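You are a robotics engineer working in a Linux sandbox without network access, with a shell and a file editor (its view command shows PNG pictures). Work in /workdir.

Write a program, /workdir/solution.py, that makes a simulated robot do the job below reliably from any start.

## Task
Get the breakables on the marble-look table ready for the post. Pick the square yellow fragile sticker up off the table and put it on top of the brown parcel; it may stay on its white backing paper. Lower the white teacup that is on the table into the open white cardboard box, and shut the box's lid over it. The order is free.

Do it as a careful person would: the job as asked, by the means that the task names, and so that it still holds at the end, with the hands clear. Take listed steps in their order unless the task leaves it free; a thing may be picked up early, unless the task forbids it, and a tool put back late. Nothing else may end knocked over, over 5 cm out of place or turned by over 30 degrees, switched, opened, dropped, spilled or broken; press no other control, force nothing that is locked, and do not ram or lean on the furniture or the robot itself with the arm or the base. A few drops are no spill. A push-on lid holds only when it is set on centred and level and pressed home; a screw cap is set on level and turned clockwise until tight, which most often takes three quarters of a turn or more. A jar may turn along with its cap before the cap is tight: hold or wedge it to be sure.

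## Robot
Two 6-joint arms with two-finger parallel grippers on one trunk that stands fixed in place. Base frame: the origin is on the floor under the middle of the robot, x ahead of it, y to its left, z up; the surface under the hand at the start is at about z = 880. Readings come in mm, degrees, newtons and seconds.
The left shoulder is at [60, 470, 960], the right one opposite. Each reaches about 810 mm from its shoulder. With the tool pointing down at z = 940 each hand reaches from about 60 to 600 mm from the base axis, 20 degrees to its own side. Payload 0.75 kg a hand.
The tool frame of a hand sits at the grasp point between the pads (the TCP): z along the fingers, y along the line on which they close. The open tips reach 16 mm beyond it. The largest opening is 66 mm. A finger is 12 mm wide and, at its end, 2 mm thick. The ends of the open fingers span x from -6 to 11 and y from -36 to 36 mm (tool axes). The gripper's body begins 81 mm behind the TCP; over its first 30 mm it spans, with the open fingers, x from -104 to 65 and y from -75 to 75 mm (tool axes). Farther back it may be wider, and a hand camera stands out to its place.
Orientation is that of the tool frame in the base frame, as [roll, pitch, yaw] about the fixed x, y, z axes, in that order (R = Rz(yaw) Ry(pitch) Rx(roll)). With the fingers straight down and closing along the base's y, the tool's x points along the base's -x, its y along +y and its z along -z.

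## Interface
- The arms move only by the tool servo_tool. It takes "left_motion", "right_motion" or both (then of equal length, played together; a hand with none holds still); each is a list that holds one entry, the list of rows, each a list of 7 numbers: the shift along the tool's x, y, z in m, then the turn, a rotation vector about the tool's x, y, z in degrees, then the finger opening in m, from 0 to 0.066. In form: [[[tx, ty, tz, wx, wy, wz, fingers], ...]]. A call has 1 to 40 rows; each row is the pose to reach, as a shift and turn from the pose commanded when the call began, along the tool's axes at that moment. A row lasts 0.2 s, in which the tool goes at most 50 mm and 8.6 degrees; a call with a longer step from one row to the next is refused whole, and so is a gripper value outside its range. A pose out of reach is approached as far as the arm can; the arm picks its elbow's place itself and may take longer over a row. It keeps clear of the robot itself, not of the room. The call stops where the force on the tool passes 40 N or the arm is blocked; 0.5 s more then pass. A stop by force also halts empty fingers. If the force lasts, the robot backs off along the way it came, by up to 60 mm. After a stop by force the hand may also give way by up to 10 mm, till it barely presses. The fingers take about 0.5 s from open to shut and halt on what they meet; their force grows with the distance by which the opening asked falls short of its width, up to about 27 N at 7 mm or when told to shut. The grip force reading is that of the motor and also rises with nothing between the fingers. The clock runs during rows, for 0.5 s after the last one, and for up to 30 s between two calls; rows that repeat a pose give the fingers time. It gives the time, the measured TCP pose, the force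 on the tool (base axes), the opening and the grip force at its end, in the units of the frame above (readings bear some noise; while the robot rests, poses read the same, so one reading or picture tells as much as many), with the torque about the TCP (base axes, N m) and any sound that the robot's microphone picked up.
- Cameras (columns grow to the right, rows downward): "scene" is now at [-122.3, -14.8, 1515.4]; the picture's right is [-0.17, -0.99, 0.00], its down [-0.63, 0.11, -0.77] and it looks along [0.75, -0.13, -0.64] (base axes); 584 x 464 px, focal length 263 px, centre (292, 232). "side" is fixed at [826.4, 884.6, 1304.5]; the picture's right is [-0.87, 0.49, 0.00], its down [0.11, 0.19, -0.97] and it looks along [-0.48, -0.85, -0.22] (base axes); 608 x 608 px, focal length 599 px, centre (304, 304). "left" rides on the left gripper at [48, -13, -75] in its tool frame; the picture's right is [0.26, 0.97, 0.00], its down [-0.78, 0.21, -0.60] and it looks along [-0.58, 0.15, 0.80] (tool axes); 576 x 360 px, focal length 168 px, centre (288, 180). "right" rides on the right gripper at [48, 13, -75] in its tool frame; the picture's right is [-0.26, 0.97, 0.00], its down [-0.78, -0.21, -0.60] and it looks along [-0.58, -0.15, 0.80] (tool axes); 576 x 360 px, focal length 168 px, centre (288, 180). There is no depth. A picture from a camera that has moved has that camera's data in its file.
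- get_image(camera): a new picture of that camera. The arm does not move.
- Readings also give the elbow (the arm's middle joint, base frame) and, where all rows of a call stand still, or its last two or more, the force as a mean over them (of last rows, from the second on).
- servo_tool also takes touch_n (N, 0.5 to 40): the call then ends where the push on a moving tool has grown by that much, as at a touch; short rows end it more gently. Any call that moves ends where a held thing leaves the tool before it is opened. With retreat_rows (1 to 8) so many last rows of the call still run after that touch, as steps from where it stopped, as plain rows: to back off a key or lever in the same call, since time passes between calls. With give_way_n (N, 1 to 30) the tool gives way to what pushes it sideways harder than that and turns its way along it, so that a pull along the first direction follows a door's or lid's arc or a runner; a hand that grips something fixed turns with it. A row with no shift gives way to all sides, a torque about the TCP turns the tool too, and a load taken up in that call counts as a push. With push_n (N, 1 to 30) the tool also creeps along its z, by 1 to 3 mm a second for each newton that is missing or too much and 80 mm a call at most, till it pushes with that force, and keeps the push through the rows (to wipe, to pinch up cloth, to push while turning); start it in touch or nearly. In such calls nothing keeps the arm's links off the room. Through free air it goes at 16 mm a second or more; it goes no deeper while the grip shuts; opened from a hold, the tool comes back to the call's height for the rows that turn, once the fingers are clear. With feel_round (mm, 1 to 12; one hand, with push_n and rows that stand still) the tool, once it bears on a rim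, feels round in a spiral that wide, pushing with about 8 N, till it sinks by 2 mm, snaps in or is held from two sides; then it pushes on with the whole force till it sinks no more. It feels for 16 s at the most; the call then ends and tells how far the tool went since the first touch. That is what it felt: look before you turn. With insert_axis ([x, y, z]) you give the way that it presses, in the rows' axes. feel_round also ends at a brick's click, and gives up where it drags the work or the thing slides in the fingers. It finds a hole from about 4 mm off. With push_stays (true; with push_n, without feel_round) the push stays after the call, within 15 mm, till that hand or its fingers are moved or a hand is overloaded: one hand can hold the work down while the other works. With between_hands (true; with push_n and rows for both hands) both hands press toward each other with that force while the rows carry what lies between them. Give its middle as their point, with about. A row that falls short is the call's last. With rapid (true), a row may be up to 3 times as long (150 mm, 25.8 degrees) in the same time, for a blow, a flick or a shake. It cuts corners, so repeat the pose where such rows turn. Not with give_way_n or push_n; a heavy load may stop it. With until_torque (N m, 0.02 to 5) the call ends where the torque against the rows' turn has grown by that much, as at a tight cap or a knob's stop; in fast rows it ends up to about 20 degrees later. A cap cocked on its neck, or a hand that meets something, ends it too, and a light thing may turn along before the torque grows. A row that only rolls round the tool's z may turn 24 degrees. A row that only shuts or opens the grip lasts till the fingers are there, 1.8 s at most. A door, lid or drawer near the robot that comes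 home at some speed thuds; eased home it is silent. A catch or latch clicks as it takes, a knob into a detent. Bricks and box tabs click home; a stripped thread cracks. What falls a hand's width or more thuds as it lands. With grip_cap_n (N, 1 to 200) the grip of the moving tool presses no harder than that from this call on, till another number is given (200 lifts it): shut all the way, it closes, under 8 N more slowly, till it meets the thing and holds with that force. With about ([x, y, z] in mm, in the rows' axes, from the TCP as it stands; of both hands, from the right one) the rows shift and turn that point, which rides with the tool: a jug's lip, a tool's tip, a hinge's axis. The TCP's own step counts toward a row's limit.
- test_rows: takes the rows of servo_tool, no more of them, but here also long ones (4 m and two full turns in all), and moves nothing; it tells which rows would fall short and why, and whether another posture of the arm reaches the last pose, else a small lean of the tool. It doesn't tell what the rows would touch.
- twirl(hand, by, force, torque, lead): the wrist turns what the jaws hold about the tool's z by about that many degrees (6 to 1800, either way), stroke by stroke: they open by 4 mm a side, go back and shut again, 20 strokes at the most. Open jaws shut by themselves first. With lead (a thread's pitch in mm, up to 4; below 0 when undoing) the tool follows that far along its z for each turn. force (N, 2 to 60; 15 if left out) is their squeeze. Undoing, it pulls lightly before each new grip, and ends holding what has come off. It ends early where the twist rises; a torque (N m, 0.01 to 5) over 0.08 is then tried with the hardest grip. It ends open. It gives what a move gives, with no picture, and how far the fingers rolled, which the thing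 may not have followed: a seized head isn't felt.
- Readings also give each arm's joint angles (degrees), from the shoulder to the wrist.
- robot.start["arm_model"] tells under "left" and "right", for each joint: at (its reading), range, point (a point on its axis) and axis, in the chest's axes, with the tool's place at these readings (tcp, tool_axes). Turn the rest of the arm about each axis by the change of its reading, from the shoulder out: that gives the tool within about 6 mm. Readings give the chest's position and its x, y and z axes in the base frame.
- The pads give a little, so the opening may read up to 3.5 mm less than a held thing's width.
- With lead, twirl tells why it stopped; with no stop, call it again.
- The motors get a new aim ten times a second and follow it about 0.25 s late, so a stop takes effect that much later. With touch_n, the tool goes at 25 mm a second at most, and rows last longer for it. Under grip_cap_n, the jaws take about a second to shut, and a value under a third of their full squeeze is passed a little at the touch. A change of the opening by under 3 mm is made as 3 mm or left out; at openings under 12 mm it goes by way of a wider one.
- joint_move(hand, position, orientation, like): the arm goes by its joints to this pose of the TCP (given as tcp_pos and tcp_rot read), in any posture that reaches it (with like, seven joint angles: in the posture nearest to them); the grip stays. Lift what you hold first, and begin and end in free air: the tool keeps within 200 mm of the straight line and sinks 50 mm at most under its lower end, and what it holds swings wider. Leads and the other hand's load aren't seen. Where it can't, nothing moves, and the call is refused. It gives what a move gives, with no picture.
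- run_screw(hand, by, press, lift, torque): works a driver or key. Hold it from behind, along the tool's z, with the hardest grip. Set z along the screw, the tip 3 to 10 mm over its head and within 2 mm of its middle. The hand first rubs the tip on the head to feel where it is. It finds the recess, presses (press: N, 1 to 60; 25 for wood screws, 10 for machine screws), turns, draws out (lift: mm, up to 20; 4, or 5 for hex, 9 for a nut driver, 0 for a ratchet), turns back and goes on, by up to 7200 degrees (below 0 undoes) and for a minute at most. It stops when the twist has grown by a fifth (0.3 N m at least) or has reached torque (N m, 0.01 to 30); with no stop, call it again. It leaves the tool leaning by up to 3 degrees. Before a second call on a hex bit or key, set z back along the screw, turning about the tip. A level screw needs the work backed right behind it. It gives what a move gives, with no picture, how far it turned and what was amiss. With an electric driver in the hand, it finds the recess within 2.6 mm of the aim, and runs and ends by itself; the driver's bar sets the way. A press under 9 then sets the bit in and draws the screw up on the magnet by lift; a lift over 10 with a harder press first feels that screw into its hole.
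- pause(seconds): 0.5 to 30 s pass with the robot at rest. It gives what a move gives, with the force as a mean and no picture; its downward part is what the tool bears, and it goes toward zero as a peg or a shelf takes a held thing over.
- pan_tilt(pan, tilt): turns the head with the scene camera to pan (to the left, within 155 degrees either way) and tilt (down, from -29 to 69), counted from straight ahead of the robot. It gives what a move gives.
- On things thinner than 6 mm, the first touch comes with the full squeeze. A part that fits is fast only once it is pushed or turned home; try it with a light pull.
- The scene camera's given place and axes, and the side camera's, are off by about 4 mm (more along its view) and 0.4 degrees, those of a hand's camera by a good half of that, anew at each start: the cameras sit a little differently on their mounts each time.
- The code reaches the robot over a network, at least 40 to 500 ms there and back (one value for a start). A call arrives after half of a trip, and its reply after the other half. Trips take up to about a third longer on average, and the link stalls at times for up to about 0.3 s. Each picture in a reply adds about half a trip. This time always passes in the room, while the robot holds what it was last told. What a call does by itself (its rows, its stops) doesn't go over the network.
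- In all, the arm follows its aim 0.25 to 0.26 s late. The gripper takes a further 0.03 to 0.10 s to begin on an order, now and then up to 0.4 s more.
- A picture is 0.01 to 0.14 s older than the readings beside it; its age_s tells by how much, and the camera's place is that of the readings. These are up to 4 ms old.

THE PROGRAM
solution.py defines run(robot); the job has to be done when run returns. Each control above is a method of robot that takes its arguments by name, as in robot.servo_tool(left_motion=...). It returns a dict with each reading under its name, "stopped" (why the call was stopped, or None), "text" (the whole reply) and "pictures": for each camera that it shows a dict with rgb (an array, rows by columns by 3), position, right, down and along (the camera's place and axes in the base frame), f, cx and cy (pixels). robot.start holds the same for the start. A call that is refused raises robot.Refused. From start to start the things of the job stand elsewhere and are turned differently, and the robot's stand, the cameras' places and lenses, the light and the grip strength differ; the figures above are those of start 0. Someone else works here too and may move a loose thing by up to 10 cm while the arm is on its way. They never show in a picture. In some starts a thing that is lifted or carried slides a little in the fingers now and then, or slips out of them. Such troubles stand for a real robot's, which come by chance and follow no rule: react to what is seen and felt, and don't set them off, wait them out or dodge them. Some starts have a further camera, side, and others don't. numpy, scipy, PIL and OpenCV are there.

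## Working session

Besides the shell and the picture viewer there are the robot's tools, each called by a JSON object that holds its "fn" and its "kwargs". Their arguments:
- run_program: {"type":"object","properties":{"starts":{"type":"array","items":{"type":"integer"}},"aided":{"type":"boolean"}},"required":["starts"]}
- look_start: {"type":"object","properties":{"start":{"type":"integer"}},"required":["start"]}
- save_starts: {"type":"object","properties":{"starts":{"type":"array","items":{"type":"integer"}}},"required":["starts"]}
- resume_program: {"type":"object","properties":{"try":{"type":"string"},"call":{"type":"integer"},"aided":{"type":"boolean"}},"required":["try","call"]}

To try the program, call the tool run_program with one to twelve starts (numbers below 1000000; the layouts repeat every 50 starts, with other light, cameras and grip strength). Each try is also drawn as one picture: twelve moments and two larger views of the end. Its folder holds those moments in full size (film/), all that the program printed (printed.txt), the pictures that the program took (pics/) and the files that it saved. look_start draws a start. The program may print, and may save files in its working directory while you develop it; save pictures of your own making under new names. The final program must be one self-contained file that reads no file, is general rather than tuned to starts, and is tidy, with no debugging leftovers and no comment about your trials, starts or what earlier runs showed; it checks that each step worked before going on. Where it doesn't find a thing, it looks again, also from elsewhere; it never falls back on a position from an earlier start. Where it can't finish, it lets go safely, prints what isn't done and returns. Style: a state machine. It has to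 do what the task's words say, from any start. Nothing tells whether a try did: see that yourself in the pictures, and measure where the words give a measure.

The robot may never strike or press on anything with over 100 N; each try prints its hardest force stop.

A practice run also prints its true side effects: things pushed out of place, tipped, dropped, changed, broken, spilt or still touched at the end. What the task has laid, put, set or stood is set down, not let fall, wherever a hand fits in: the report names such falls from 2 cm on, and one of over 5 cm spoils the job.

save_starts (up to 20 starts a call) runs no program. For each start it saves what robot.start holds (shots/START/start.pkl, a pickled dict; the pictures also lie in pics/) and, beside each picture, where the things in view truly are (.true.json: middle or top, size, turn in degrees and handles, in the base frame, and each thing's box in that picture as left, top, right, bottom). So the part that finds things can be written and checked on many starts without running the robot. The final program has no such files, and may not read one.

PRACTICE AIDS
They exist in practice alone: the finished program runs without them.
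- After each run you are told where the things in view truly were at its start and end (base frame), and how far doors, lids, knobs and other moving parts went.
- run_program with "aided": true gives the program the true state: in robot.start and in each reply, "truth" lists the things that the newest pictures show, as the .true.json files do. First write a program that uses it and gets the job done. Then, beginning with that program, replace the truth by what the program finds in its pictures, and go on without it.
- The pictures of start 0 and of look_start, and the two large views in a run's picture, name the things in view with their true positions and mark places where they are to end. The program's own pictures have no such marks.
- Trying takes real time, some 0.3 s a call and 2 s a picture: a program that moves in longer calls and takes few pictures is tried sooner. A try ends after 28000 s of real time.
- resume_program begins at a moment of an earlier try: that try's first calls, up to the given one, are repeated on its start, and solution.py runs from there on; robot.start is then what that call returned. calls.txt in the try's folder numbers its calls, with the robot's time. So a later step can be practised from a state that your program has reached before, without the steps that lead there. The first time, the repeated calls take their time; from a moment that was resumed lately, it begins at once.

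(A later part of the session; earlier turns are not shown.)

```bash
cd /workdir && cat src/head.py src/geom.py src/things.py
```

```text
"""Lower the teacup into the mailer box, shut its lid, and put the fragile sticker on the parcel.

Lengths are in mm and angles in degrees, in the robot's base frame. The place of a thing on the
table is [x, y, yaw]. Things are found by fitting edge models to pictures: roughly with the head
camera, then closely with the camera of the hand that is about to touch them.
"""
import itertools
from collections import Counter

import cv2
import numpy as np
from scipy.linalg import block_diag
from scipy.ndimage import gaussian_filter, map_coordinates, maximum_filter
from scipy.spatial.transform import Rotation

TABLE = 880.0
WORK_AREA = np.array([(170.0, -680.0), (850.0, 680.0)])
UP = np.array([0.0, 0.0, 1.0])

PARCEL = np.array([118.0, 170.0, 94.0])
CUP_RADIUS, CUP_HEIGHT = 43.0, 62.0
BOX = np.array([160.0, 130.0, 75.0])
WALL = 2.5
HINGE = np.array([0.0, 65.0, 76.0])
LID_LENGTH, LID_FLAP, LID_TAB, LID_OPEN = 134.5, 27.0, 40.0, 105.0
TAPE_RADIUS, TAPE_HEIGHT = 54.0, 48.0


class Setback(Exception):
    """A step did not turn out as planned; the state machine looks again and retries."""


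# ---------------------------------------------------------------- geometry

def turn(axis, degrees):
    """Rotation about the x, y or z axis; an array of angles gives an array of rotations."""
    angle = np.radians(np.asarray(degrees, float))
    i = "xyz".index(axis)
    j, k = (i + 1) % 3, (i + 2) % 3
    m = np.zeros(angle.shape + (3, 3))
    m[..., i, i] = 1
    m[..., j, j] = m[..., k, k] = np.cos(angle)
    m[..., k, j] = np.sin(angle)
    m[..., j, k] = -np.sin(angle)
    return m


def from_vector(degrees):
    return Rotation.from_rotvec(degrees, degrees=True).as_matrix()


def to_vector(rotation):
    return Rotation.from_matrix(rotation).as_rotvec(degrees=True)


def apply(rotation, vector):
    return (rotation @ np.asarray(vector, float)[..., None])[..., 0]


def unit(vector):
    return vector / np.linalg.norm(vector, axis=-1, keepdims=True)


def wrap(degrees, period=360):
    return (np.asarray(degrees) + period / 2) % period - period / 2


def heading(degrees):
    return turn("z", degrees)[..., 0]


def bearing(vector):
    return np.degrees(np.arctan2(vector[..., 1], vector[..., 0]))


def on_table(place, points=(0, 0, 0)):
    """Points given in a thing's own frame, in the base frame."""
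    return np.asarray(points, float) @ turn("z", place[2]).T + [place[0], place[1], TABLE]


def in_frame(place, points):
    """Points of the base frame, in a thing's own frame."""
    return (points - on_table(place)) @ turn("z", place[2])


def on_lid(angle, points):
    """Points of the lid (along the hinge, from the hinge, out of its top) in the box's frame."""
    return (np.asarray(points, float) * [1, -1, 1]) @ turn("x", -angle).T + HINGE


def leaning(azimuth, tilt, roll):
    """Tool axes whose fingers point down, lean by tilt toward azimuth and are rolled about z."""
    return turn("z", azimuth) @ turn("y", 180 - np.asarray(tilt, float)) @ turn("z", roll)


def combinations(*choices):
    return [values.ravel() for values in np.meshgrid(*choices, indexing="ij")]


# ---------------------------------------------------------------- things

class Block:
    def __init__(self, centre, size, axes=np.eye(3)):
        self.centre, self.size, self.axes = np.asarray(centre, float), np.asarray(size, float), axes

    def placed(self, place):
        return Block(on_table(place, self.centre), self.size, turn("z", place[2]) @ self.axes)

    def distance(self, points):
        gap = np.abs((points - self.centre) @ self.axes) - self.size / 2
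        return np.linalg.norm(np.maximum(gap, 0), axis=-1) + np.minimum(gap.max(-1), 0)

    def hides(self, eye, points):
        start, ray = (points - self.centre) @ self.axes, (eye - points) @ self.axes + 1e-9
        one, other = (-self.size / 2 - start) / ray, (self.size / 2 - start) / ray
        enter = np.maximum(np.minimum(one, other).max(-1), 3 / np.linalg.norm(ray, axis=-1))
        return enter < np.minimum(np.maximum(one, other).min(-1), 1)


class Drum:
    def __init__(self, centre, radius, height):
        self.centre, self.radius, self.height = np.asarray(centre, float), radius, height

    def placed(self, place):
        return Drum(on_table(place, self.centre), self.radius, self.height)

    def distance(self, points):
        side = np.linalg.norm((points - self.centre)[..., :2], axis=-1) - self.radius
        above = np.abs(points[..., 2] - self.centre[2]) - self.height / 2
        return np.hypot(np.maximum(side, 0), np.maximum(above, 0)) + np.minimum(np.maximum(side, above), 0)

    def hides(self, eye, points):
        way = points + np.linspace(4, 200, 40)[:, None, None] * unit(eye - points)
        return (self.distance(way) < -2).any(0)


def polyline(corners, spacing=10):
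    """Edgels along a chain of corners. An edgel is a point and a second one a little along the edge."""
    edgels = []
    for start, end in zip(np.asarray(corners, float), corners[1:]):
        count = max(int(np.linalg.norm(end - start) / spacing), 1)
        points = start + (end - start) * (np.arange(count)[:, None] + 0.5) / count
        edgels.append(np.stack([points, points + unit(end - start)], 1))
    return np.concatenate(edgels)


def rectangle(half_x, half_y, z):
    return np.array([(x * half_x, y * half_y, z) for x, y in [(1, 1), (-1, 1), (-1, -1), (1, -1), (1, 1)]], float)


def cuboid(size, top_inset=0.0):
    x, y, z = size / [2, 2, 1]
    uprights = [polyline([corner, corner + UP * z]) for corner in rectangle(x, y, 0)[:4]]
    return np.concatenate([polyline(rectangle(x - top_inset, y - top_inset, z)), polyline(rectangle(x, y, 0))] + uprights)


def circle(radius, z, angles=np.arange(0, 360, 9)):
    return (np.asarray(radius)[..., None, None] * heading(np.stack([angles, angles + 1], -1))
            + np.asarray(z)[..., None, None] * UP)


def round_outline(profile, eye):
    """The outline of a body of revolution with the given (radius, z) profile, seen from the eye."""
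    radius, z = polyline(profile, 4)[:, 0].T
    slope = np.gradient(radius, z)
    cosine = (radius + slope * (eye[2] - z)) / (np.hypot(eye[0], eye[1]) + 1e-6)
    seen = cosine < 1
    return np.concatenate([circle(radius[seen], z[seen], bearing(eye) + side * np.degrees(np.arccos(cosine[seen])))
                           for side in (1, -1)])


class Thing:
    """A thing's model in its own frame: solids, edges, and spots whose colour is known."""

    period = 360
    weight = 30
    channel = "all"
    warmth = (-0.15, 0.17)

    def __init__(self):
        self.place, self.lift, self.lost, self.sought_in_vain = None, 0.0, True, None
        self.looseness = np.array([1, 1, 0.5 if self.period > 1 else 1e-3])

    def solids(self):
        return []

    def awkward(self, eye):
        """From 0 to 1, how much of what matters the thing itself hides from the eye."""
        return 0

    def obstacles(self):
        return [] if self.place is None else [solid.placed(self.place) for solid in self.solids()]

    def unhidden(self, edgels, eye):
        for solid in self.solids():
            edgels = edgels[~solid.hides(eye, edgels[:, 0])]
        return edgels


class Sticker(Thing):
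    """The sheet curls: the two corners on its x axis stand clear of what it lies on."""

    name, period, channel, warmth, yaw_step = "sticker", 180, "warm", (0.5, 1.0), 10
    spots = np.array([(x, y, 4) for x in (-24, 0, 24) for y in (-24, 0, 24)], float)
    curl_evidence = 0.02

    @staticmethod
    def height(x, y):
        return 0.5 + 13.5 * (x / 69) ** 2 + 3.5 * (y / 69) ** 2

    def edges(self, eye):
        edgels = polyline(rectangle(49, 49, 0) @ turn("z", 45).T, 7)
        edgels[..., 2] = self.height(edgels[..., 0], edgels[..., 1])
        return edgels


class Parcel(Thing):
    name, period, warmth, yaw_step = "parcel", 180, (0.17, 0.55), 6
    spots = polyline(rectangle(50, 77, 94), 45)[:, 0]

    def solids(self):
        return [Block(PARCEL * UP / 2, PARCEL)]

    def edges(self, eye):
        return self.unhidden(cuboid(PARCEL), eye)


class Tape(Thing):
    name, period, warmth, yaw_step = "tape", 1, (0.2, 1.0), 1
    spots = circle(46, TAPE_HEIGHT, np.arange(0, 360, 40))[:, 0]

    def solids(self):
        return [Drum(UP * TAPE_HEIGHT / 2, TAPE_RADIUS, TAPE_HEIGHT)]

    def edges(self, eye):
        rings = [circle(TAPE_RADIUS, TAPE_HEIGHT), circle(38, TAPE_HEIGHT), circle(TAPE_RADIUS, 0)]
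        return self.unhidden(np.concatenate(rings), eye)


class Cup(Thing):
    """The handle points along x. It is left out of the edges, and sought once the cup is found."""

    name, period, yaw_step, weight = "cup", 1, 1, 5
    spots = circle(36, CUP_HEIGHT, np.arange(0, 360, 60))[:, 0]
    profile = np.array([(24, 4), (30.5, 13), (39, 26), (41.2, 40), (42.4, 60)], float)
    handle = np.array([(47 + (20 - inset) * c + 2.5 * s, side * y, 38 + (19 - inset) * s)
                       for c, s, _ in heading(np.arange(0, 360, 15)) for inset, y in ((0, 3.1), (2.2, 5.3)) for side in (1, -1)])

    def solids(self):
        return [Drum((0, 0, 46), CUP_RADIUS, 32), Drum((0, 0, 15), 32, 30), Block((55, 0, 38), (30, 12, 40))]

    def edges(self, eye):
        rims = [circle(CUP_RADIUS + 0.3, CUP_HEIGHT - 1), circle(CUP_RADIUS - 2, CUP_HEIGHT - 0.5)]
        return np.concatenate(rims + [round_outline(self.profile, eye)])

    def handle_edges(self, eye):
        """The handle's outline, where it stands out against the table."""
        flat = (self.handle[:, :2] - eye[:2]) / (eye[2] - self.handle[:, 2:])
        hull = cv2.convexHull(1000 * flat.astype(np.float32), returnPoints=False)[:, 0]
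        edgels = polyline(self.handle[np.r_[hull, hull[0]]], 2)
        return edgels[~Drum((0, 0, 50), CUP_RADIUS + 3, 26).hides(eye, edgels[:, 0] + 50 * unit(edgels[:, 0] - eye))]


class Box(Thing):
    """The hinge runs along x on the +y side; `lid` is the angle by which the lid stands open."""

    name, yaw_step = "box", 6
    spots = polyline(rectangle(65, 50, 70), 50)[:, 0]

    def __init__(self):
        super().__init__()
        self.lid, self.touched = LID_OPEN, False

    def inside(self, spot):
        """The place on the table of a spot [x, y, yaw] in the box's frame."""
        return spot @ turn("z", self.place[2]).T + self.place

    def walls(self):
        x, y, z = BOX
        return ([Block((side * (x - WALL) / 2, 0, z / 2), (WALL, y, z)) for side in (1, -1)]
                + [Block((0, side * (y - WALL) / 2, z / 2), (x, WALL, z)) for side in (1, -1)])

    def lid_parts(self, angle):
        parts = [((0, LID_LENGTH / 2, 1.25), (BOX[0], LID_LENGTH, WALL)),
                 ((0, LID_LENGTH - 1, -LID_FLAP / 2), (BOX[0], WALL, LID_FLAP)),
                 ((0, LID_LENGTH - 1, -LID_TAB / 2), (34, WALL, LID_TAB))]
        parts += [((side * 82, 70, -9), (WALL, 110, 20)) for side in (1, -1)]
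        return [Block(on_lid(angle, centre), size, turn("x", -angle)) for centre, size in parts]

    def solids(self):
        return self.walls() + self.lid_parts(self.lid)

    def awkward(self, eye):
        if self.lid < 45:
            return np.clip(4 * unit(eye - BOX * UP)[2] - 3, 0, 1)
        rim = polyline(rectangle(70, 55, BOX[2]))[:, 0]
        return np.any([part.hides(eye, rim) for part in self.lid_parts(self.lid)], axis=0).mean()

    def lid_edges(self, angle):
        far = LID_LENGTH
        chains = [[(81.5, 0, 2), (81.5, far, 2), (-81.5, far, 2), (-81.5, 0, 2)],
                  [(80, far, 0), (80, far, -LID_FLAP), (17, far, -LID_FLAP)],
                  [(-80, far, 0), (-80, far, -LID_FLAP), (-17, far, -LID_FLAP)],
                  [(17, far, -LID_TAB), (-17, far, -LID_TAB)],
                  [(82.5, 15, -19.5), (82.5, 125, -19.5)], [(-82.5, 15, -19.5), (-82.5, 125, -19.5)]]
        fold = [[(81.5, 0, 2), (-81.5, 0, 2)]] if angle < 45 else []
        return np.concatenate([polyline(on_lid(angle, chain)) for chain in chains + fold])

    def edges(self, eye):
        return self.unhidden(np.concatenate([cuboid(BOX, WALL / 2), self.lid_edges(self.lid)]), eye)
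```

```bash
cd /workdir && cat src/arm.py src/vision.py
```

```text
# ---------------------------------------------------------------- arms

# Spheres (x, y, z, radius) that cover the hand, in the tool's frame. A finger's y counts from its pad.
FINGER_SPHERES = np.array([(x, r - 1, z, r) for z, r, xs in [
    (14, 3, (0, 5.5)), (5, 4.5, (-2, 7)), (-9, 7, (-4, 2.5, 9)), (-27, 11.5, (-7, 2.5, 12)),
    (-47, 15, (-11, 2.5, 16)), (-68, 15, (-9, 14))] for x in xs], float)
BODY_SPHERES = np.array(
    [(x, y, -91, 16) for x in (-11, 16) for y in np.linspace(-63, 63, 9)]
    + [(x, y, z, 7) for x in (-18, 23) for y in (-69, 69) for z in (-86, -98)]
    + [(-84, 0, -109, 31), (-50, 0, -118, 24)]
    + [(0, 0, z, 28) for z in (-118, -140, -162, -184)], float)
FOREARM_SPHERES = np.array(
    [(0, y, z, 22) for y in (-24, 0, 24) for z in (0, -28, -56, -84)]
    + [(0, 0, z, 22) for z in np.linspace(-112, -280, 7)], float)
UPPER_ARM_SPHERES = np.array([(0, 0, z, 32) for z in (160, 200, 240, 280, 305)], float)
FINGER_OUTLINE = np.array([(17.2, 23.5, -30.7), (7.8, 0.6, 17.9), (-2.3, 0.4, 17.3), (-25.6, 6.8, -47.5)])
TIP = np.array([2.5, 0.0, 16.0])


class Arm:
    """One arm. Its joints are [yaw, shoulder, elbow, forearm roll, wrist bend, hand roll].

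    Plans are made in true joint angles. These differ from the motors' readings by `offset`,
    which the hand's camera measures, and the readings trail the command by a friction lag.
    """

    LOW = np.array([-120.0, -85.0, 13.0, -165.0, 12.0, -168.0])
    HIGH = np.array([120.0, 78.0, 160.0, 165.0, 121.0, 168.0])
    SPAN, NEARLY_STRAIGHT, FRICTION = 589.0, 36.0, 9.0

    def __init__(self, robot, side):
        self.robot, self.side = robot, side
        model = robot.start["arm_model"][side]
        joints = np.array(model["point"], float)
        self.shoulder = joints[1] + robot.start["chest position"]
        self.upper = np.linalg.norm(joints[3] - joints[1])
        self.fore = np.linalg.norm(joints[5] - joints[3])
        self.hand = np.linalg.norm(model["tcp"] - joints[5])
        self.offset = np.zeros(6)
        self.lag_rising = np.array([0.3, 0.1, 0.5, -0.1, 0.0, 0.2])
        self.lag_falling = np.array([0.0, -1.6, 0.0, -0.3, -0.4, -0.1])
        self.read(robot.start)
        self.aim = self.reading.copy()
        self.opening = min(self.width, 66.0)
        self.load = np.zeros((0, 4))
        position, axes = self.pose()
        eye, eye_axes = camera_pose(robot.start["pictures"][side])
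        self.stated_eye, self.eye_axes = (eye - position) @ axes, axes.T @ eye_axes
        self.eye = self.stated_eye

    def read(self, reply):
        position = np.array(reply[self.side + "_tcp_pos"], float)
        axes = Rotation.from_euler("xyz", reply[self.side + "_tcp_rot"], degrees=True).as_matrix()
        self.reading = self.solve(position, axes)[0]
        self.force = np.array(reply[self.side + "_force"], float)
        self.width = reply[self.side + "_width"]
        self.text = reply["text"]

    def reading_at(self, eye, eye_axes):
        """The joint readings that go with the stated pose of the hand's camera."""
        axes = eye_axes @ self.eye_axes.T
        return self.solve(eye - axes @ self.stated_eye, axes)[0]

    @property
    def joints(self):
        return self.reading + self.offset

    def links(self, q):
        """Wrist position, forearm axes and tool axes."""
        yaw = turn("z", q[..., 0])
        forearm = yaw @ turn("y", q[..., 1] + q[..., 2]) @ turn("z", q[..., 3])
        wrist = self.shoulder + self.upper * (yaw @ turn("y", q[..., 1]))[..., 2] + self.fore * forearm[..., 2]
        return wrist, forearm, forearm @ turn("y", q[..., 4]) @ turn("z", q[..., 5])

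    def pose(self, q=None):
        wrist, _, axes = self.links(self.joints if q is None else np.asarray(q))
        return wrist + self.hand * axes[..., 2], axes

    def solve(self, position, axes):
        """Joints for a pose, and the room left to the nearest limit."""
        v = position - self.hand * axes[..., 2] - self.shoulder
        span = np.linalg.norm(v, axis=-1)
        elbow = np.arccos(np.clip((span ** 2 - self.upper ** 2 - self.fore ** 2) / (2 * self.upper * self.fore), -1, 1))
        lift = np.arctan2(np.hypot(v[..., 0], v[..., 1]), v[..., 2])
        lift = lift - np.arctan2(self.fore * np.sin(elbow), self.upper + self.fore * np.cos(elbow))
        yaw, lift, elbow = bearing(v), np.degrees(lift), np.degrees(elbow)
        m = np.swapaxes(turn("z", yaw) @ turn("y", lift + elbow), -1, -2) @ axes
        q = np.stack([yaw, lift, elbow, bearing(m[..., :, 2]), np.degrees(np.arccos(np.clip(m[..., 2, 2], -1, 1))),
                      bearing(m[..., 2, :] * [-1, 1, 1])], -1)
        return q, np.minimum((q - self.LOW) * [1, 1, 0.5, 1, 1, 1], self.HIGH - q).min(-1)

    def leaned(self, position, axes, pivot):
        """The pose tipped about the pivot toward the shoulder just enough to be in reach."""
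        a, b = pivot - self.shoulder, position - self.hand * axes[..., 2] - pivot
        across = unit(np.cross(a, UP))
        along, sideways = (a * b).sum(-1), (a * np.cross(across, b)).sum(-1)
        allowed = (self.SPAN ** 2 - (a * a).sum(-1) - (b * b).sum(-1)) / 2
        angle = np.arctan2(sideways, along) + np.arccos(np.clip(allowed / np.hypot(along, sideways), -1, 1))
        tip = from_vector(across * np.degrees(np.where(along > allowed, angle, 0))[..., None])
        return pivot + apply(tip, position - pivot), tip @ axes

    def spheres(self, q, opening, loaded=True):
        """Centres and radii of the spheres that cover the +y finger, the -y finger, the hand and the arm."""
        finger = FINGER_SPHERES + [0, opening / 2, 0, 0]
        local = np.vstack([finger, finger * [1, -1, 1, 1], BODY_SPHERES, [[*self.eye, 17]]] + [self.load] * loaded)
        wrist, forearm, axes = self.links(q)
        hand = (local[:, :3] + UP * self.hand) @ np.swapaxes(axes, -1, -2)
        arm = FOREARM_SPHERES[:, :3] @ np.swapaxes(forearm, -1, -2)
        elbow = wrist - self.fore * forearm[..., 2]
        upper = self.shoulder + UPPER_ARM_SPHERES[:, 2:3] * unit(elbow - self.shoulder)[..., None, :]
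        centres = np.concatenate([wrist[..., None, :] + np.concatenate([hand, arm], -2), upper], -2)
        return centres, np.r_[local[:, 3], FOREARM_SPHERES[:, 3], UPPER_ARM_SPHERES[:, 3]]

    def clearance(self, q, opening, obstacles, floor=TABLE, loaded=True):
        """Least gap to the obstacles and to the floor, which the fingers alone may touch."""
        centres, radii = self.spheres(q, opening, loaded)
        gap = (centres[..., 2] - radii - floor)[..., radii > 15].min(-1)
        for obstacle in obstacles:
            gap = np.minimum(gap, (obstacle.distance(centres) - radii).min(-1))
        return gap

    def between(self, start, end, step=22.0, swing=5.0):
        """Joint angles from start to end, between which the tool goes at most step mm and swing degrees."""
        dense = np.linspace(start, end, 13)
        position, axes = self.pose(dense)
        shift = np.linalg.norm(np.diff(position, axis=0), axis=1).max()
        angle = np.linalg.norm(to_vector(np.swapaxes(axes[:-1], 1, 2) @ axes[1:]), axis=1).max()
        count = int(np.ceil(12 * max(shift / step, angle / swing, 1e-3)))
        return np.linspace(start, end, count + 1)[1:]

    def line(self, position, axes=None, step=8.0, about=(0, 0, 0)):
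        """Joint angles along which the tool's point `about` goes straight to its place in the given pose."""
        here, facing = self.pose()
        axes = facing if axes is None else axes
        spin = to_vector(facing.T @ axes)
        start, end = here + facing @ about, position + axes @ about
        count = int(np.ceil(max(np.linalg.norm(end - start) / step, np.linalg.norm(spin) / 4, 1e-3)))
        share = np.arange(1, count + 1)[:, None] / count
        facings = facing @ from_vector(share * spin)
        path, room = self.solve(start + share * (end - start) - facings @ np.asarray(about, float), facings)
        if room.min() < -6:
            raise Setback("the %s hand cannot reach that far" % self.side)
        return path

    def follow(self, path, opening=None, hold=0, free=True):
        """Run through the joint angles, leading the joints by their friction. True if stopped.

        The lags are learnt from moves that end in free air; with free=None the force tells whether this one did.
        """
        readings = np.vstack([self.reading, np.asarray(path) - self.offset])
        lag, aims = self.aim - self.reading, []
        turned_at, rising = self.reading.copy(), np.zeros(6)
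        for reading in readings[1:]:
            moved = reading - turned_at
            going = np.abs(moved) > 0.06
            rising = np.where(going, np.sign(moved), rising)
            turned_at = np.where(going, reading, turned_at)
            lag = np.where(rising > 0, self.lag_rising, np.where(rising < 0, self.lag_falling, lag))
            aims.append(reading + lag)
        openings = np.linspace(self.opening, self.opening if opening is None else opening, len(aims) + 1)[1:]
        before = self.reading
        stopped = self.command(aims + aims[-1:] * hold, list(openings) + [openings[-1]] * hold)
        if not stopped and (self.force[2] < 0.8 * self.FRICTION if free is None else free):
            sliding = (self.reading - before) * rising > 0.15
            error = self.aim - self.reading - np.where(rising > 0, self.lag_rising, self.lag_falling)
            change = np.clip(np.where(sliding, error, 0), -1.5, 1.5)
            self.lag_rising += change * np.where(rising > 0, 1, 0.5)
            self.lag_falling += change * np.where(rising < 0, 1, 0.5)
        return stopped

    def command(self, aims, openings, patience=6):
        """Send joint aims as rows, split where a step is too long for one row. True if stopped.

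        A nearly straight arm reads its own friction as a great force; after such a stop it goes on.
        """
        steps, last = [], self.aim
        for aim, opening in zip(aims, openings):
            steps += [(q, opening) for q in self.between(last, aim, 42, 7.5)]
            last = aim
        for first in range(0, len(steps), 40):
            chunk = steps[first:first + 40]
            origin, frame = self.pose(self.aim)
            positions, axes = self.pose([q for q, _ in chunk])
            rows = np.column_stack([(positions - origin) @ frame / 1000, to_vector(frame.T @ axes),
                                    np.clip([w / 1000 for _, w in chunk], 0, 0.066)])
            reply = self.robot.servo_tool(**{self.side + "_motion": [rows.tolist()]})
            self.read(reply)
            if "out of reach" in reply["text"]:
                self.aim, self.opening = self.reading.copy(), chunk[-1][1]
                return True
            if reply["stopped"]:
                row, self.aim = self.progress([q for q, _ in chunk])
                self.opening = chunk[row][1]
                if "commanded pose is now the measured" in reply["text"]:
                    self.aim = self.reading.copy()
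                if patience and "force" in reply["stopped"] and self.reading[2] < self.NEARLY_STRAIGHT:
                    return self.command(*zip(*steps[first + row:]), patience - 1)
                return True
            self.aim, self.opening = chunk[-1]
        return False

    def progress(self, aims):
        """The row in which the tool stopped, and the command there: on the rows' way, as far along as the tool got."""
        way = np.vstack([np.linspace(a, b, 20) for a, b in zip([self.aim] + aims, aims)])
        nearest = np.linalg.norm(self.pose(way)[0] - self.pose(self.reading)[0], axis=1).argmin()
        return nearest // 20, way[nearest]

    def grip(self, opening):
        self.command([self.aim] * 4, [opening] * 4)

    def move(self, position, axes=None, opening=None, step=8.0, tolerance=2.0):
        """Go straight to a pose in free air and correct until the tool is there."""
        axes = self.pose()[1] if axes is None else axes
        for _ in range(4):
            if self.follow(self.line(position, axes, step), opening):
                raise Setback("the %s hand met something on its way" % self.side)
            if np.linalg.norm(self.pose()[0] - position) < tolerance:
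                break

    def sink(self, pose_at, goal, slack=13.0, stride=12.0):
        """Lower the tool along pose_at(height) to the goal's height, or till it is held up. Returns its height.

        It counts as held up when it trails its aim by the slack and bears more force than friction
        explains. Well above height 0, where no touch is expected, it has to trail further.
        """
        asked = height = self.pose()[0][2] - pose_at(0)[0][2]
        while height > goal + 1:
            step = np.clip((height - goal) / 2, 3, stride)
            stopped = self.follow([self.solve(*pose_at(asked - share * step))[0] for share in (0.33, 0.67, 1)], free=None)
            asked -= step
            height = self.pose()[0][2] - pose_at(0)[0][2]
            pressing = self.force[2] > self.FRICTION
            if stopped or height - asked > (np.clip(slack + 1.5 * (height - 4), slack, 16) if pressing else 28):
                break
        return height

    def relax(self):
        """Stop pressing: aim where the joints' friction alone holds the arm."""
        self.command([self.reading + 0.7 * self.lag_rising + 0.3 * self.lag_falling], [self.opening])

    def shifted(self, q, shift):
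        """Joint angles that hold the hand elsewhere, and lean it where the reach demands that."""
        position, axes = self.pose(q)
        return np.clip(self.solve(*self.leaned(position + shift, axes, position + shift))[0], self.LOW, self.HIGH)

    def withdraw(self, obstacles):
        """Back out upward or along the fingers, whichever stays clearer of the things."""
        position, axes = self.pose()
        height = np.clip(TABLE + 170 - position[2], 30, 100)
        ways = [self.between(self.joints, self.shifted(self.joints, height * way), 8) for way in (UP, -axes[:, 2])]
        self.follow(max(ways, key=lambda way: np.minimum(self.clearance(way, self.opening, obstacles), 20).mean()))

    def route(self, goal, opening, obstacles):
        """A clear way to the goal's joint angles: straight, over the things, or first out from under one."""
        def gaps(path):
            return np.minimum(self.clearance(path, opening, obstacles), self.pose(path)[0][:, 2] - TABLE - 25)

        def way_out(q, aside, height):
            return [q] + [self.shifted(q, shift) for shift in (aside, aside + height * UP) if np.any(shift)]

        ends = np.array([self.joints, goal])
        least = min(*gaps(ends), 25) - 3
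        asides = 50 * heading(np.arange(0, 360, 60)) + 25 * UP
        best = -np.inf, -np.inf, None
        for first, last in [(0, 0)] + [(aside, 0) for aside in asides] + [(0, aside) for aside in asides]:
            for up, down in sorted(itertools.product((0, 40, 80, 130, 190, 260), repeat=2), key=sum):
                corners = way_out(ends[0], first, up) + way_out(goal, last, down)[::-1]
                path = np.vstack([self.between(a, b) for a, b in zip(corners, corners[1:])])
                gap = gaps(path)
                from_ends = np.linalg.norm(self.pose(path)[0][:, None] - self.pose(ends)[0], axis=2).min(1)
                spare = (gap - np.minimum(50, least + 0.3 * from_ends)).min()
                if spare >= 0:
                    return path
                if spare > best[0] + 2:
                    best = spare, gap.min(), path
            if best[1] >= min(least, 15):
                break
        if best[1] < min(least, 3):
            raise Setback("no clear way for the %s arm" % self.side)
        return best[2]

    def travel(self, goal, obstacles, opening=None):
        if self.follow(self.route(goal, max(opening or 0, self.opening), obstacles), opening):
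            raise Setback("the %s arm met something on its way" % self.side)


# ---------------------------------------------------------------- vision

def camera_pose(picture):
    axes = np.column_stack([picture["right"], picture["down"], picture["along"]])
    return np.array(picture["position"], float), Rotation.from_matrix(axes).as_matrix()


def sample(image, pixels, order=1):
    return map_coordinates(image, [pixels[..., 1], pixels[..., 0]], order=order)


def edge_field(channels):
    """Per pixel, a complex number: twice the direction across the edge, and a strength up to 1."""
    total = 0
    for channel in channels:
        slope = cv2.Sobel(channel, cv2.CV_32F, 1, 0) + 1j * cv2.Sobel(channel, cv2.CV_32F, 0, 1)
        total = total + (slope / (np.median(np.abs(slope)) + 1e-3)) ** 2
    return total / (cv2.dilate(np.abs(total), np.ones((5, 5))) + 8)


def evidence(field, pixels, normal, reach):
    """How strongly edges of the right direction respond at these distances across the edgels."""
    across = np.stack([normal.real, normal.imag], -1)
    found = sample(field, pixels[:, None] + reach[:, None] * across[:, None])
    return np.maximum(2.5 * (found * np.conj(normal[:, None]) ** 2).real - 1.5 * np.abs(found), 0)


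class View:
    """A picture, where its camera was, and which of its pixels the robot itself does not cover."""

    def __init__(self, picture, holder=None):
        self.holder = holder
        self.focal, self.middle = picture["f"], np.array([picture["cx"], picture["cy"]]) - 0.5
        self.fixed_pose = camera_pose(picture)
        self.reading = holder.reading_at(*self.fixed_pose) if holder else None
        rgb = cv2.GaussianBlur(picture["rgb"].astype(np.float32), (0, 0), 0.6)
        rgb /= np.median(rgb[rgb[..., 2] >= np.percentile(rgb[..., 2], 65)], axis=0)
        red, blue, self.grey = rgb[..., 0], rgb[..., 2], rgb.mean(2)
        self.warmth = (red - blue) / (red + blue + 0.15)
        self.fields = {"all": edge_field([self.grey, cv2.GaussianBlur(red - blue, (0, 0), 0.7)]),
                       "warm": edge_field([np.clip(self.warmth, 0.1, 0.7) + self.warmth / 8])}
        self.free = np.ones_like(self.grey)

    def pose(self, change=0):
        """Position and axes of the camera; `change` is added to the joint offsets of the arm that holds it."""
        if not self.holder:
            return self.fixed_pose
        position, axes = self.holder.pose(self.reading + self.holder.offset + change)
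        return position + axes @ self.holder.eye, axes @ self.holder.eye_axes

    def cover(self, centres, radii):
        """Mark the pixels in front of which these spheres stand."""
        height, width = self.grey.shape
        rows, columns = np.mgrid[1:height:3, 1:width:3]
        rays = unit(np.dstack([columns - self.middle[0], rows - self.middle[1], np.full(rows.shape, self.focal)]))
        covered = np.zeros(rows.shape, bool)
        for centre, radius in zip(self.relative(centres), radii):
            if centre @ centre > radius ** 2:
                covered |= rays @ centre > np.sqrt(centre @ centre - radius ** 2)
        self.free *= cv2.resize((~covered).astype(np.float32), (width, height)) > 0.9

    def relative(self, points, change=0):
        position, axes = self.pose(change)
        return (points - position) @ axes

    def pixels(self, relative):
        return relative[..., :2] / np.maximum(relative[..., 2:], 1e-3) * self.focal + self.middle

    def project(self, relative_edgels):
        """Pixels of the edgels, and their normals in the picture as complex numbers."""
        pixels = self.pixels(relative_edgels)
        step = pixels[..., 1, :] - pixels[..., 0, :]
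        normal = step[..., 1] - 1j * step[..., 0]
        return pixels[..., 0, :], normal / (np.abs(normal) + 1e-9)

    def shows(self, points, change=0):
        return sample(self.free, self.pixels(self.relative(points, change)), 0) > 0

    def align(self, channel, model, x, prior, widths, weight=30):
        """Move the unknowns x until model's edgels lie on the picture's edges, searching ever less widely.

        prior is the information matrix of x about 0, and the edgels count as at most `weight`
        independent measurements. Returns x and its information matrix.
        """
        field = self.fields[channel] * self.free
        for width in np.repeat(widths, 3):
            pixels, normal = self.project(model(x))
            reach = np.arange(-2.5 * width - 1, 2.5 * width + 1.01, 0.5)
            weights = evidence(field, pixels, normal, reach) ** 2 * np.exp(-0.5 * (reach / width) ** 2)
            mass = weights.sum(1) + 1e-9
            miss = 1.3 * weights @ reach / mass
            trust = mass / (mass + 0.3) / (0.6 + 0.5 * width) ** 2 * min(weight / len(mass), 1)
            moved = np.array([self.pixels(model(x + nudge)[:, 0]) - pixels for nudge in np.eye(len(x)) * 0.05])
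            slopes = (moved[..., 0] * normal.real + moved[..., 1] * normal.imag) / 0.05
            information = slopes * trust @ slopes.T + prior
            x = x + np.linalg.solve(information, slopes * trust @ miss - prior @ x)
        return x, information

    def support(self, channel, relative_edgels):
        """Per edgel, from 0 to 1, whether the picture has an edge there."""
        pixels, normal = self.project(relative_edgels)
        found = evidence(self.fields[channel], pixels, normal, np.array([-1.0, 0.0, 1.0]))
        return np.minimum(2 * found.max(1), 1)

    def colour(self, thing):
        """1 where a pixel has the thing's colour, 0 where it has not, and in between where it is covered."""
        right = (self.warmth > thing.warmth[0]) & (self.warmth < thing.warmth[1]) & (self.grey > 0.18)
        return np.where(self.free > 0, right, 0.5).astype(np.float32)
```

```bash
cd /workdir && cat src/world.py
```

```text
class Sighting:
    """A thing's model fitted to one view. A hand's camera also yields a change of its arm's offsets.

    The fit starts at `start`, and `doubt` is its prior's covariance about `guess` and the present offsets.
    """

    def __init__(self, view, thing, others, doubt, guess, start=None):
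        self.view, self.thing, self.others, self.guess = view, thing, others, np.array(guess, float)
        self.moved = guess is not thing.place
        self.prior = self.information = np.linalg.inv(doubt)
        self.x = np.zeros(len(doubt))
        if start is not None:
            self.x[:3] = *(start - guess)[:2], wrap(start[2] - guess[2], thing.period)

    @property
    def place(self):
        return self.guess + self.x[:3]

    @property
    def change(self):
        return self.x[3:] if len(self.x) > 3 else 0

    def relative(self, points, x=None):
        x = self.x if x is None else x
        return self.view.relative(on_table(self.guess + x[:3], points + self.thing.lift * UP), x[3:] if len(x) > 3 else 0)

    def visible(self, edges):
        """Those of the edges that nothing hides, and their share of all."""
        eye = self.view.pose(self.change)[0]
        edgels = edges(in_frame(self.place, eye - self.thing.lift * UP))
        points = on_table(self.place, edgels[:, 0] + self.thing.lift * UP)
        seen = self.view.shows(points, self.change)
        for obstacle in self.others:
            seen &= ~obstacle.hides(eye, points)
        return edgels[seen], seen.sum() / max(len(seen), 1)

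    def fit(self, *stages):
        for widths in stages:
            edgels = self.visible(self.thing.edges)[0]
            if len(edgels) > 8:
                self.x, self.information = self.view.align(
                    self.thing.channel, lambda x: self.relative(edgels, x), self.x, self.prior, widths, self.thing.weight)
        edgels, self.share = self.visible(self.thing.edges)
        coloured = sample(self.view.colour(self.thing), self.view.pixels(self.relative(self.thing.spots)), 0)
        support = self.view.support(self.thing.channel, self.relative(edgels))
        surprise = 0.008 * self.x @ self.prior @ self.x
        self.score = support.sum() / (len(support) + 2) * min(0.55 + 1.1 * self.share, 1) * min(0.55 + coloured.mean(), 1)
        self.score -= surprise
        self.gain = (support - 0.45 - surprise).sum()
        return self


def guesses(view, thing, reach, count=8):
    """The places at which the thing's edges and colour fit best: within reach of its last one, or anywhere."""
    (low, high), yaws = WORK_AREA, np.arange(0, thing.period, thing.yaw_step)
    if reach:
        low, high = thing.place[:2] - reach, thing.place[:2] + reach
        yaws = yaws[abs(wrap(yaws - thing.place[2], thing.period)) < 30]
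    eye, axes = view.pose()
    distance = np.linalg.norm(on_table([*(low + high) / 2, 0]) - eye)
    step = 5.0 if thing.period == 1 else 7.0
    field = view.fields[thing.channel] * view.free
    field = gaussian_filter(field, 0.5 * step * view.focal / distance).astype(np.complex64)
    colour = view.colour(thing)
    half = max(int(distance / 9 / step), 5)
    patch = step * np.arange(-half, half + 1)
    shifts = np.column_stack(combinations(patch, patch, 0))
    size = np.array(colour.shape[::-1]) - 1

    def spread_out(relative):
        pixels = view.pixels((relative + (shifts @ axes)[:, None]).astype(np.float32))
        columns, rows = np.clip(pixels + 0.5, 0, size).astype(int).T
        return rows.T, columns.T

    found = []
    centres = [np.arange(a + patch[-1], b + patch[-1], len(patch) * step) for a, b in zip(low, high)]
    for x, y, yaw in zip(*combinations(*centres, yaws)):
        place = np.array([x, y, yaw])
        coloured = colour[spread_out(view.relative(on_table(place, thing.spots + thing.lift * UP)))].mean(1)
        if coloured.max() > 0.3:
            edgels = thing.edges(in_frame(place, eye - thing.lift * UP)) + thing.lift * UP
            relative = view.relative(on_table(place, edgels[::max(len(edgels) // 40, 1)]))
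            score = (field[spread_out(relative[:, 0])] @ np.conj(view.project(relative)[1]) ** 2).real
            score *= np.minimum(coloured + 0.2, 1) / max(len(relative), 1)
            found += [(score[i], *(place + shifts[i])) for i in np.argsort(-score)[:12]]
    best = []
    for _, *place in sorted(found, reverse=True):
        if all(np.hypot(*(place - b)[:2]) > 18 or abs(wrap(place[2] - b[2], thing.period)) > 15 for b in best):
            best.append(np.array(place))
            if len(best) == count:
                break
    return best


def apart(thing, place, other):
    """How far two places of a thing differ, in mm at its rim."""
    return np.hypot(*(place - other)[:2]) + abs(wrap(place[2] - other[2], thing.period)) * 1.2


class World:
    """The things on the table, and the looking that keeps their places up to date.

    The places and the arms' joint offsets share one covariance, `doubt`, as in a Kalman filter.
    """

    SURE, LIKELY = 0.72, 0.58
    OFFSET_SPREAD = np.array([0.7, 1.2, 1.5, 2.5, 2.0, 2.5])

    def __init__(self, robot, arms):
        self.robot, self.arms = robot, arms
        self.things = [Parcel(), Box(), Tape(), Cup(), Sticker()]
        self.parcel, self.box, self.tape, self.cup, self.sticker = self.things
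        self.held = None
        self.slots = dict(zip(self.things + arms, np.split(np.arange(27), [3, 6, 9, 12, 15, 21])))
        self.doubt = np.eye(27)
        for arm in arms:
            self.forget_offset(arm)
            self.calibrate_eye(arm)

    def set_doubt(self, item, spread):
        slots = self.slots[item]
        self.doubt[slots] = self.doubt[:, slots] = 0
        self.doubt[slots, slots] = spread ** 2

    def forget_offset(self, arm):
        arm.offset = np.zeros(6)
        self.set_doubt(arm, self.OFFSET_SPREAD)

    def put(self, thing, place, spread=10):
        thing.place, thing.lost = np.array(place, float), False
        self.set_doubt(thing, spread * thing.looseness)

    def calibrate_eye(self, arm):
        """Find where the camera truly sits on the hand, from the outline of the fingers."""
        view = View(self.robot.start["pictures"][arm.side], arm)
        finger = polyline(FINGER_OUTLINE + [0, arm.width / 2, 0], 3)
        edgels = np.concatenate([finger, finger * [1, -1, 1]]) - arm.eye
        shift = view.align("all", lambda x: (edgels - x) @ arm.eye_axes, np.zeros(3), np.eye(3) / 9, (8, 4, 2, 1))[0]
        if view.support("all", (edgels - shift) @ arm.eye_axes).mean() > self.SURE:
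            arm.eye = arm.eye + shift

    def obstacles(self, *without):
        return [solid for thing in self.things if thing not in without + (self.held,) for solid in thing.obstacles()]

    def view(self, arm=None):
        camera = arm.side if arm else "scene"
        view = View(self.robot.get_image(camera=camera)["pictures"][camera], arm)
        for each in self.arms:
            centres, radii = each.spheres(each.joints, each.width)
            view.cover(centres, radii + (1.5 if each is arm else 7))
        return view

    def sighting(self, view, thing, elsewhere=None, start=None):
        """An unfitted sighting of the thing at its known place, or elsewhere."""
        slots = np.r_[self.slots[thing], self.slots.get(view.holder, np.arange(0))]
        doubt = self.doubt[np.ix_(slots, slots)]
        if elsewhere is not None or not view.holder:
            doubt = block_diag(np.diag(20 * thing.looseness) ** 2, doubt[3:, 3:])
        return Sighting(view, thing, self.obstacles(thing), doubt, thing.place if elsewhere is None else elsewhere, start)

    def sight(self, view, thing, keen=False):
        """The thing in this view: where it was, else near there, else (if it is lost) anywhere. None if not seen."""
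        sightings, searches = [], [(None, self.SURE)] * (thing.lost and not keen)
        if thing.place is not None:
            sightings.append(self.sighting(view, thing).fit((6, 3), (1.5, 1)))
            if sightings[0].share < 0.3 and not (keen or thing.lost):
                return None
            searches = ([(30, 0.88), (130, self.SURE)] if keen else [(130, self.LIKELY)]) + searches
        for reach, enough in searches:
            for guess in guesses(view, thing, reach) if not sightings or sightings[0].score < enough else ():
                near = view.holder and thing.place is not None and apart(thing, thing.place, guess) < 45
                trials = [self.sighting(view, thing, guess)] + ([self.sighting(view, thing, start=guess)] if near else [])
                trials = [trial.fit((4, 2) if view.holder else (2,), (1,)) for trial in trials]
                sightings += [trial for trial in trials if thing.lost or not trial.moved or trial.share > 0.4]
            sightings = [sighting for sighting in sightings if not self.ruled_out(sighting)]
            sightings.sort(key=lambda sighting: sighting.moved * (0.26 - 0.2 * sighting.share) - sighting.score)
        return sightings[0] if sightings and sightings[0].score > self.LIKELY else None

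    def ruled_out(self, sighting):
        """Whether what looks like a lost thing is the tape roll, or is where a closer look has found nothing."""
        thing = sighting.thing
        decoys = [self.tape.place] * (thing is not self.tape) + [thing.sought_in_vain] * (not sighting.view.holder)
        return thing.lost and any(np.hypot(*(sighting.place - place)[:2]) < 60 for place in decoys if place is not None)

    def absorb(self, sighting):
        """Take in what a hand's camera saw; that also corrects all that was measured with the same arm."""
        if sighting.moved:
            self.put(sighting.thing, sighting.guess, 20)
        gain = self.doubt[:, np.r_[self.slots[sighting.thing], self.slots[sighting.view.holder]]] @ sighting.prior
        self.doubt -= gain @ (np.linalg.inv(sighting.prior) - np.linalg.inv(sighting.information)) @ gain.T
        change = gain @ sighting.x
        for thing in self.things:
            if thing.place is not None:
                thing.place = thing.place + change[self.slots[thing]]
        for arm in self.arms:
            arm.offset = arm.offset + change[self.slots[arm]]

    def boxed(self, place):
        return (abs(in_frame(self.box.place, on_table(place))[:2]) < BOX[:2] / 2 - CUP_RADIUS + 10).all()

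    def on_parcel(self, place):
        return not self.parcel.lost and (abs(in_frame(self.parcel.place, on_table(place))[:2]) < PARCEL[:2] / 2).all()

    def survey(self, arm=None, without=None):
        """Look over the whole table, which is too rough to notice small shifts. Returns the things seen."""
        view, seen = self.view(arm), []
        for thing in self.things:
            lift = thing.lift
            for thing.lift in [lift] + [PARCEL[2] - lift] * (thing is self.sticker and thing.lost):
                sighting = None if thing in (self.held, without) else self.sight(view, thing)
                if sighting and (not thing.lift or self.on_parcel(sighting.place)):
                    if thing.lost or apart(thing, thing.place, sighting.place) > 35:
                        self.put(thing, sighting.place)
                    seen.append(thing)
                    break
            else:
                thing.lift = lift
        return seen

    def inspect(self, arm, target, gauging=False):
        """Look closely at the target and what stands round it. Returns the target's sighting, or None."""
        view = self.view(arm)
        for item, drift in [(arm, 0.4)] + [(thing, 1.5 * thing.looseness) for thing in self.things]:
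            self.doubt[self.slots[item], self.slots[item]] += drift ** 2
        if gauging and target is self.box and target.touched:
            self.gauge_lid(view)
        if target is self.sticker and not target.lift:
            self.gauge_curl(view)
        sighting = self.sight(view, target, keen=True)
        if not sighting or (sighting.share < 0.5 and not sighting.moved):
            return sighting
        self.absorb(sighting)
        for thing in self.things:
            if thing not in (target, self.held) and not thing.lost and np.hypot(*(thing.place - target.place)[:2]) < 330:
                other = self.sight(view, thing)
                if other and other.score > 0.78 and other.share > 0.5:
                    self.absorb(other)
        return self.sighting(view, target)

    def gauge_lid(self, view):
        """Turn the model's lid to the angle that fits the view best."""
        box, expected, rough, gains = self.box, self.box.lid, [], {}
        for box.lid in np.arange(0, 106, 15):
            rough.append(self.sight(view, box))
        best = max(filter(None, rough), key=lambda sighting: sighting.gain, default=None)
        start = best and best.x
        for box.lid in np.arange(0.0, 116.0, 3.0) if best else ():
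            best.x = start
            gains[box.lid] = best.fit((3,), (1.5, 1)).gain - abs(box.lid - expected) / 20
        box.lid = max(gains, key=gains.get, default=expected)

    def gauge_curl(self, view):
        """Turn the sticker's model so that its raised corners are the ones that the views so far show raised."""
        sticker, scores = self.sticker, []
        places = sticker.place, sticker.place + 90 * UP
        for sticker.place in places:
            sighting = self.sight(view, sticker, keen=True)
            scores.append(sighting.score if sighting else self.LIKELY)
        evidence = sticker.curl_evidence + scores[0] - scores[1]
        sticker.place, sticker.curl_evidence = places[int(evidence < 0)], min(abs(evidence), 0.12)

    def handle_votes(self, sighting, yaws):
        """For each direction, how well the view shows both flanks and the tip of the cup's handle there."""
        votes = []
        for sighting.guess[2] in yaws:
            relative = sighting.relative(sighting.visible(self.cup.handle_edges)[0])
            normal, support = sighting.view.project(relative)[1], sighting.view.support("all", relative)
            part = np.digitize(np.angle(normal * np.conj(normal.sum()), deg=True), (-45, 45))
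            shares = np.bincount(part, support, 3) / (np.bincount(part, minlength=3) + 1)
            votes.append(np.cbrt(np.prod(shares + 0.1)))
        return maximum_filter(votes, 3, mode="wrap") + 0.1 * np.array(votes)
```

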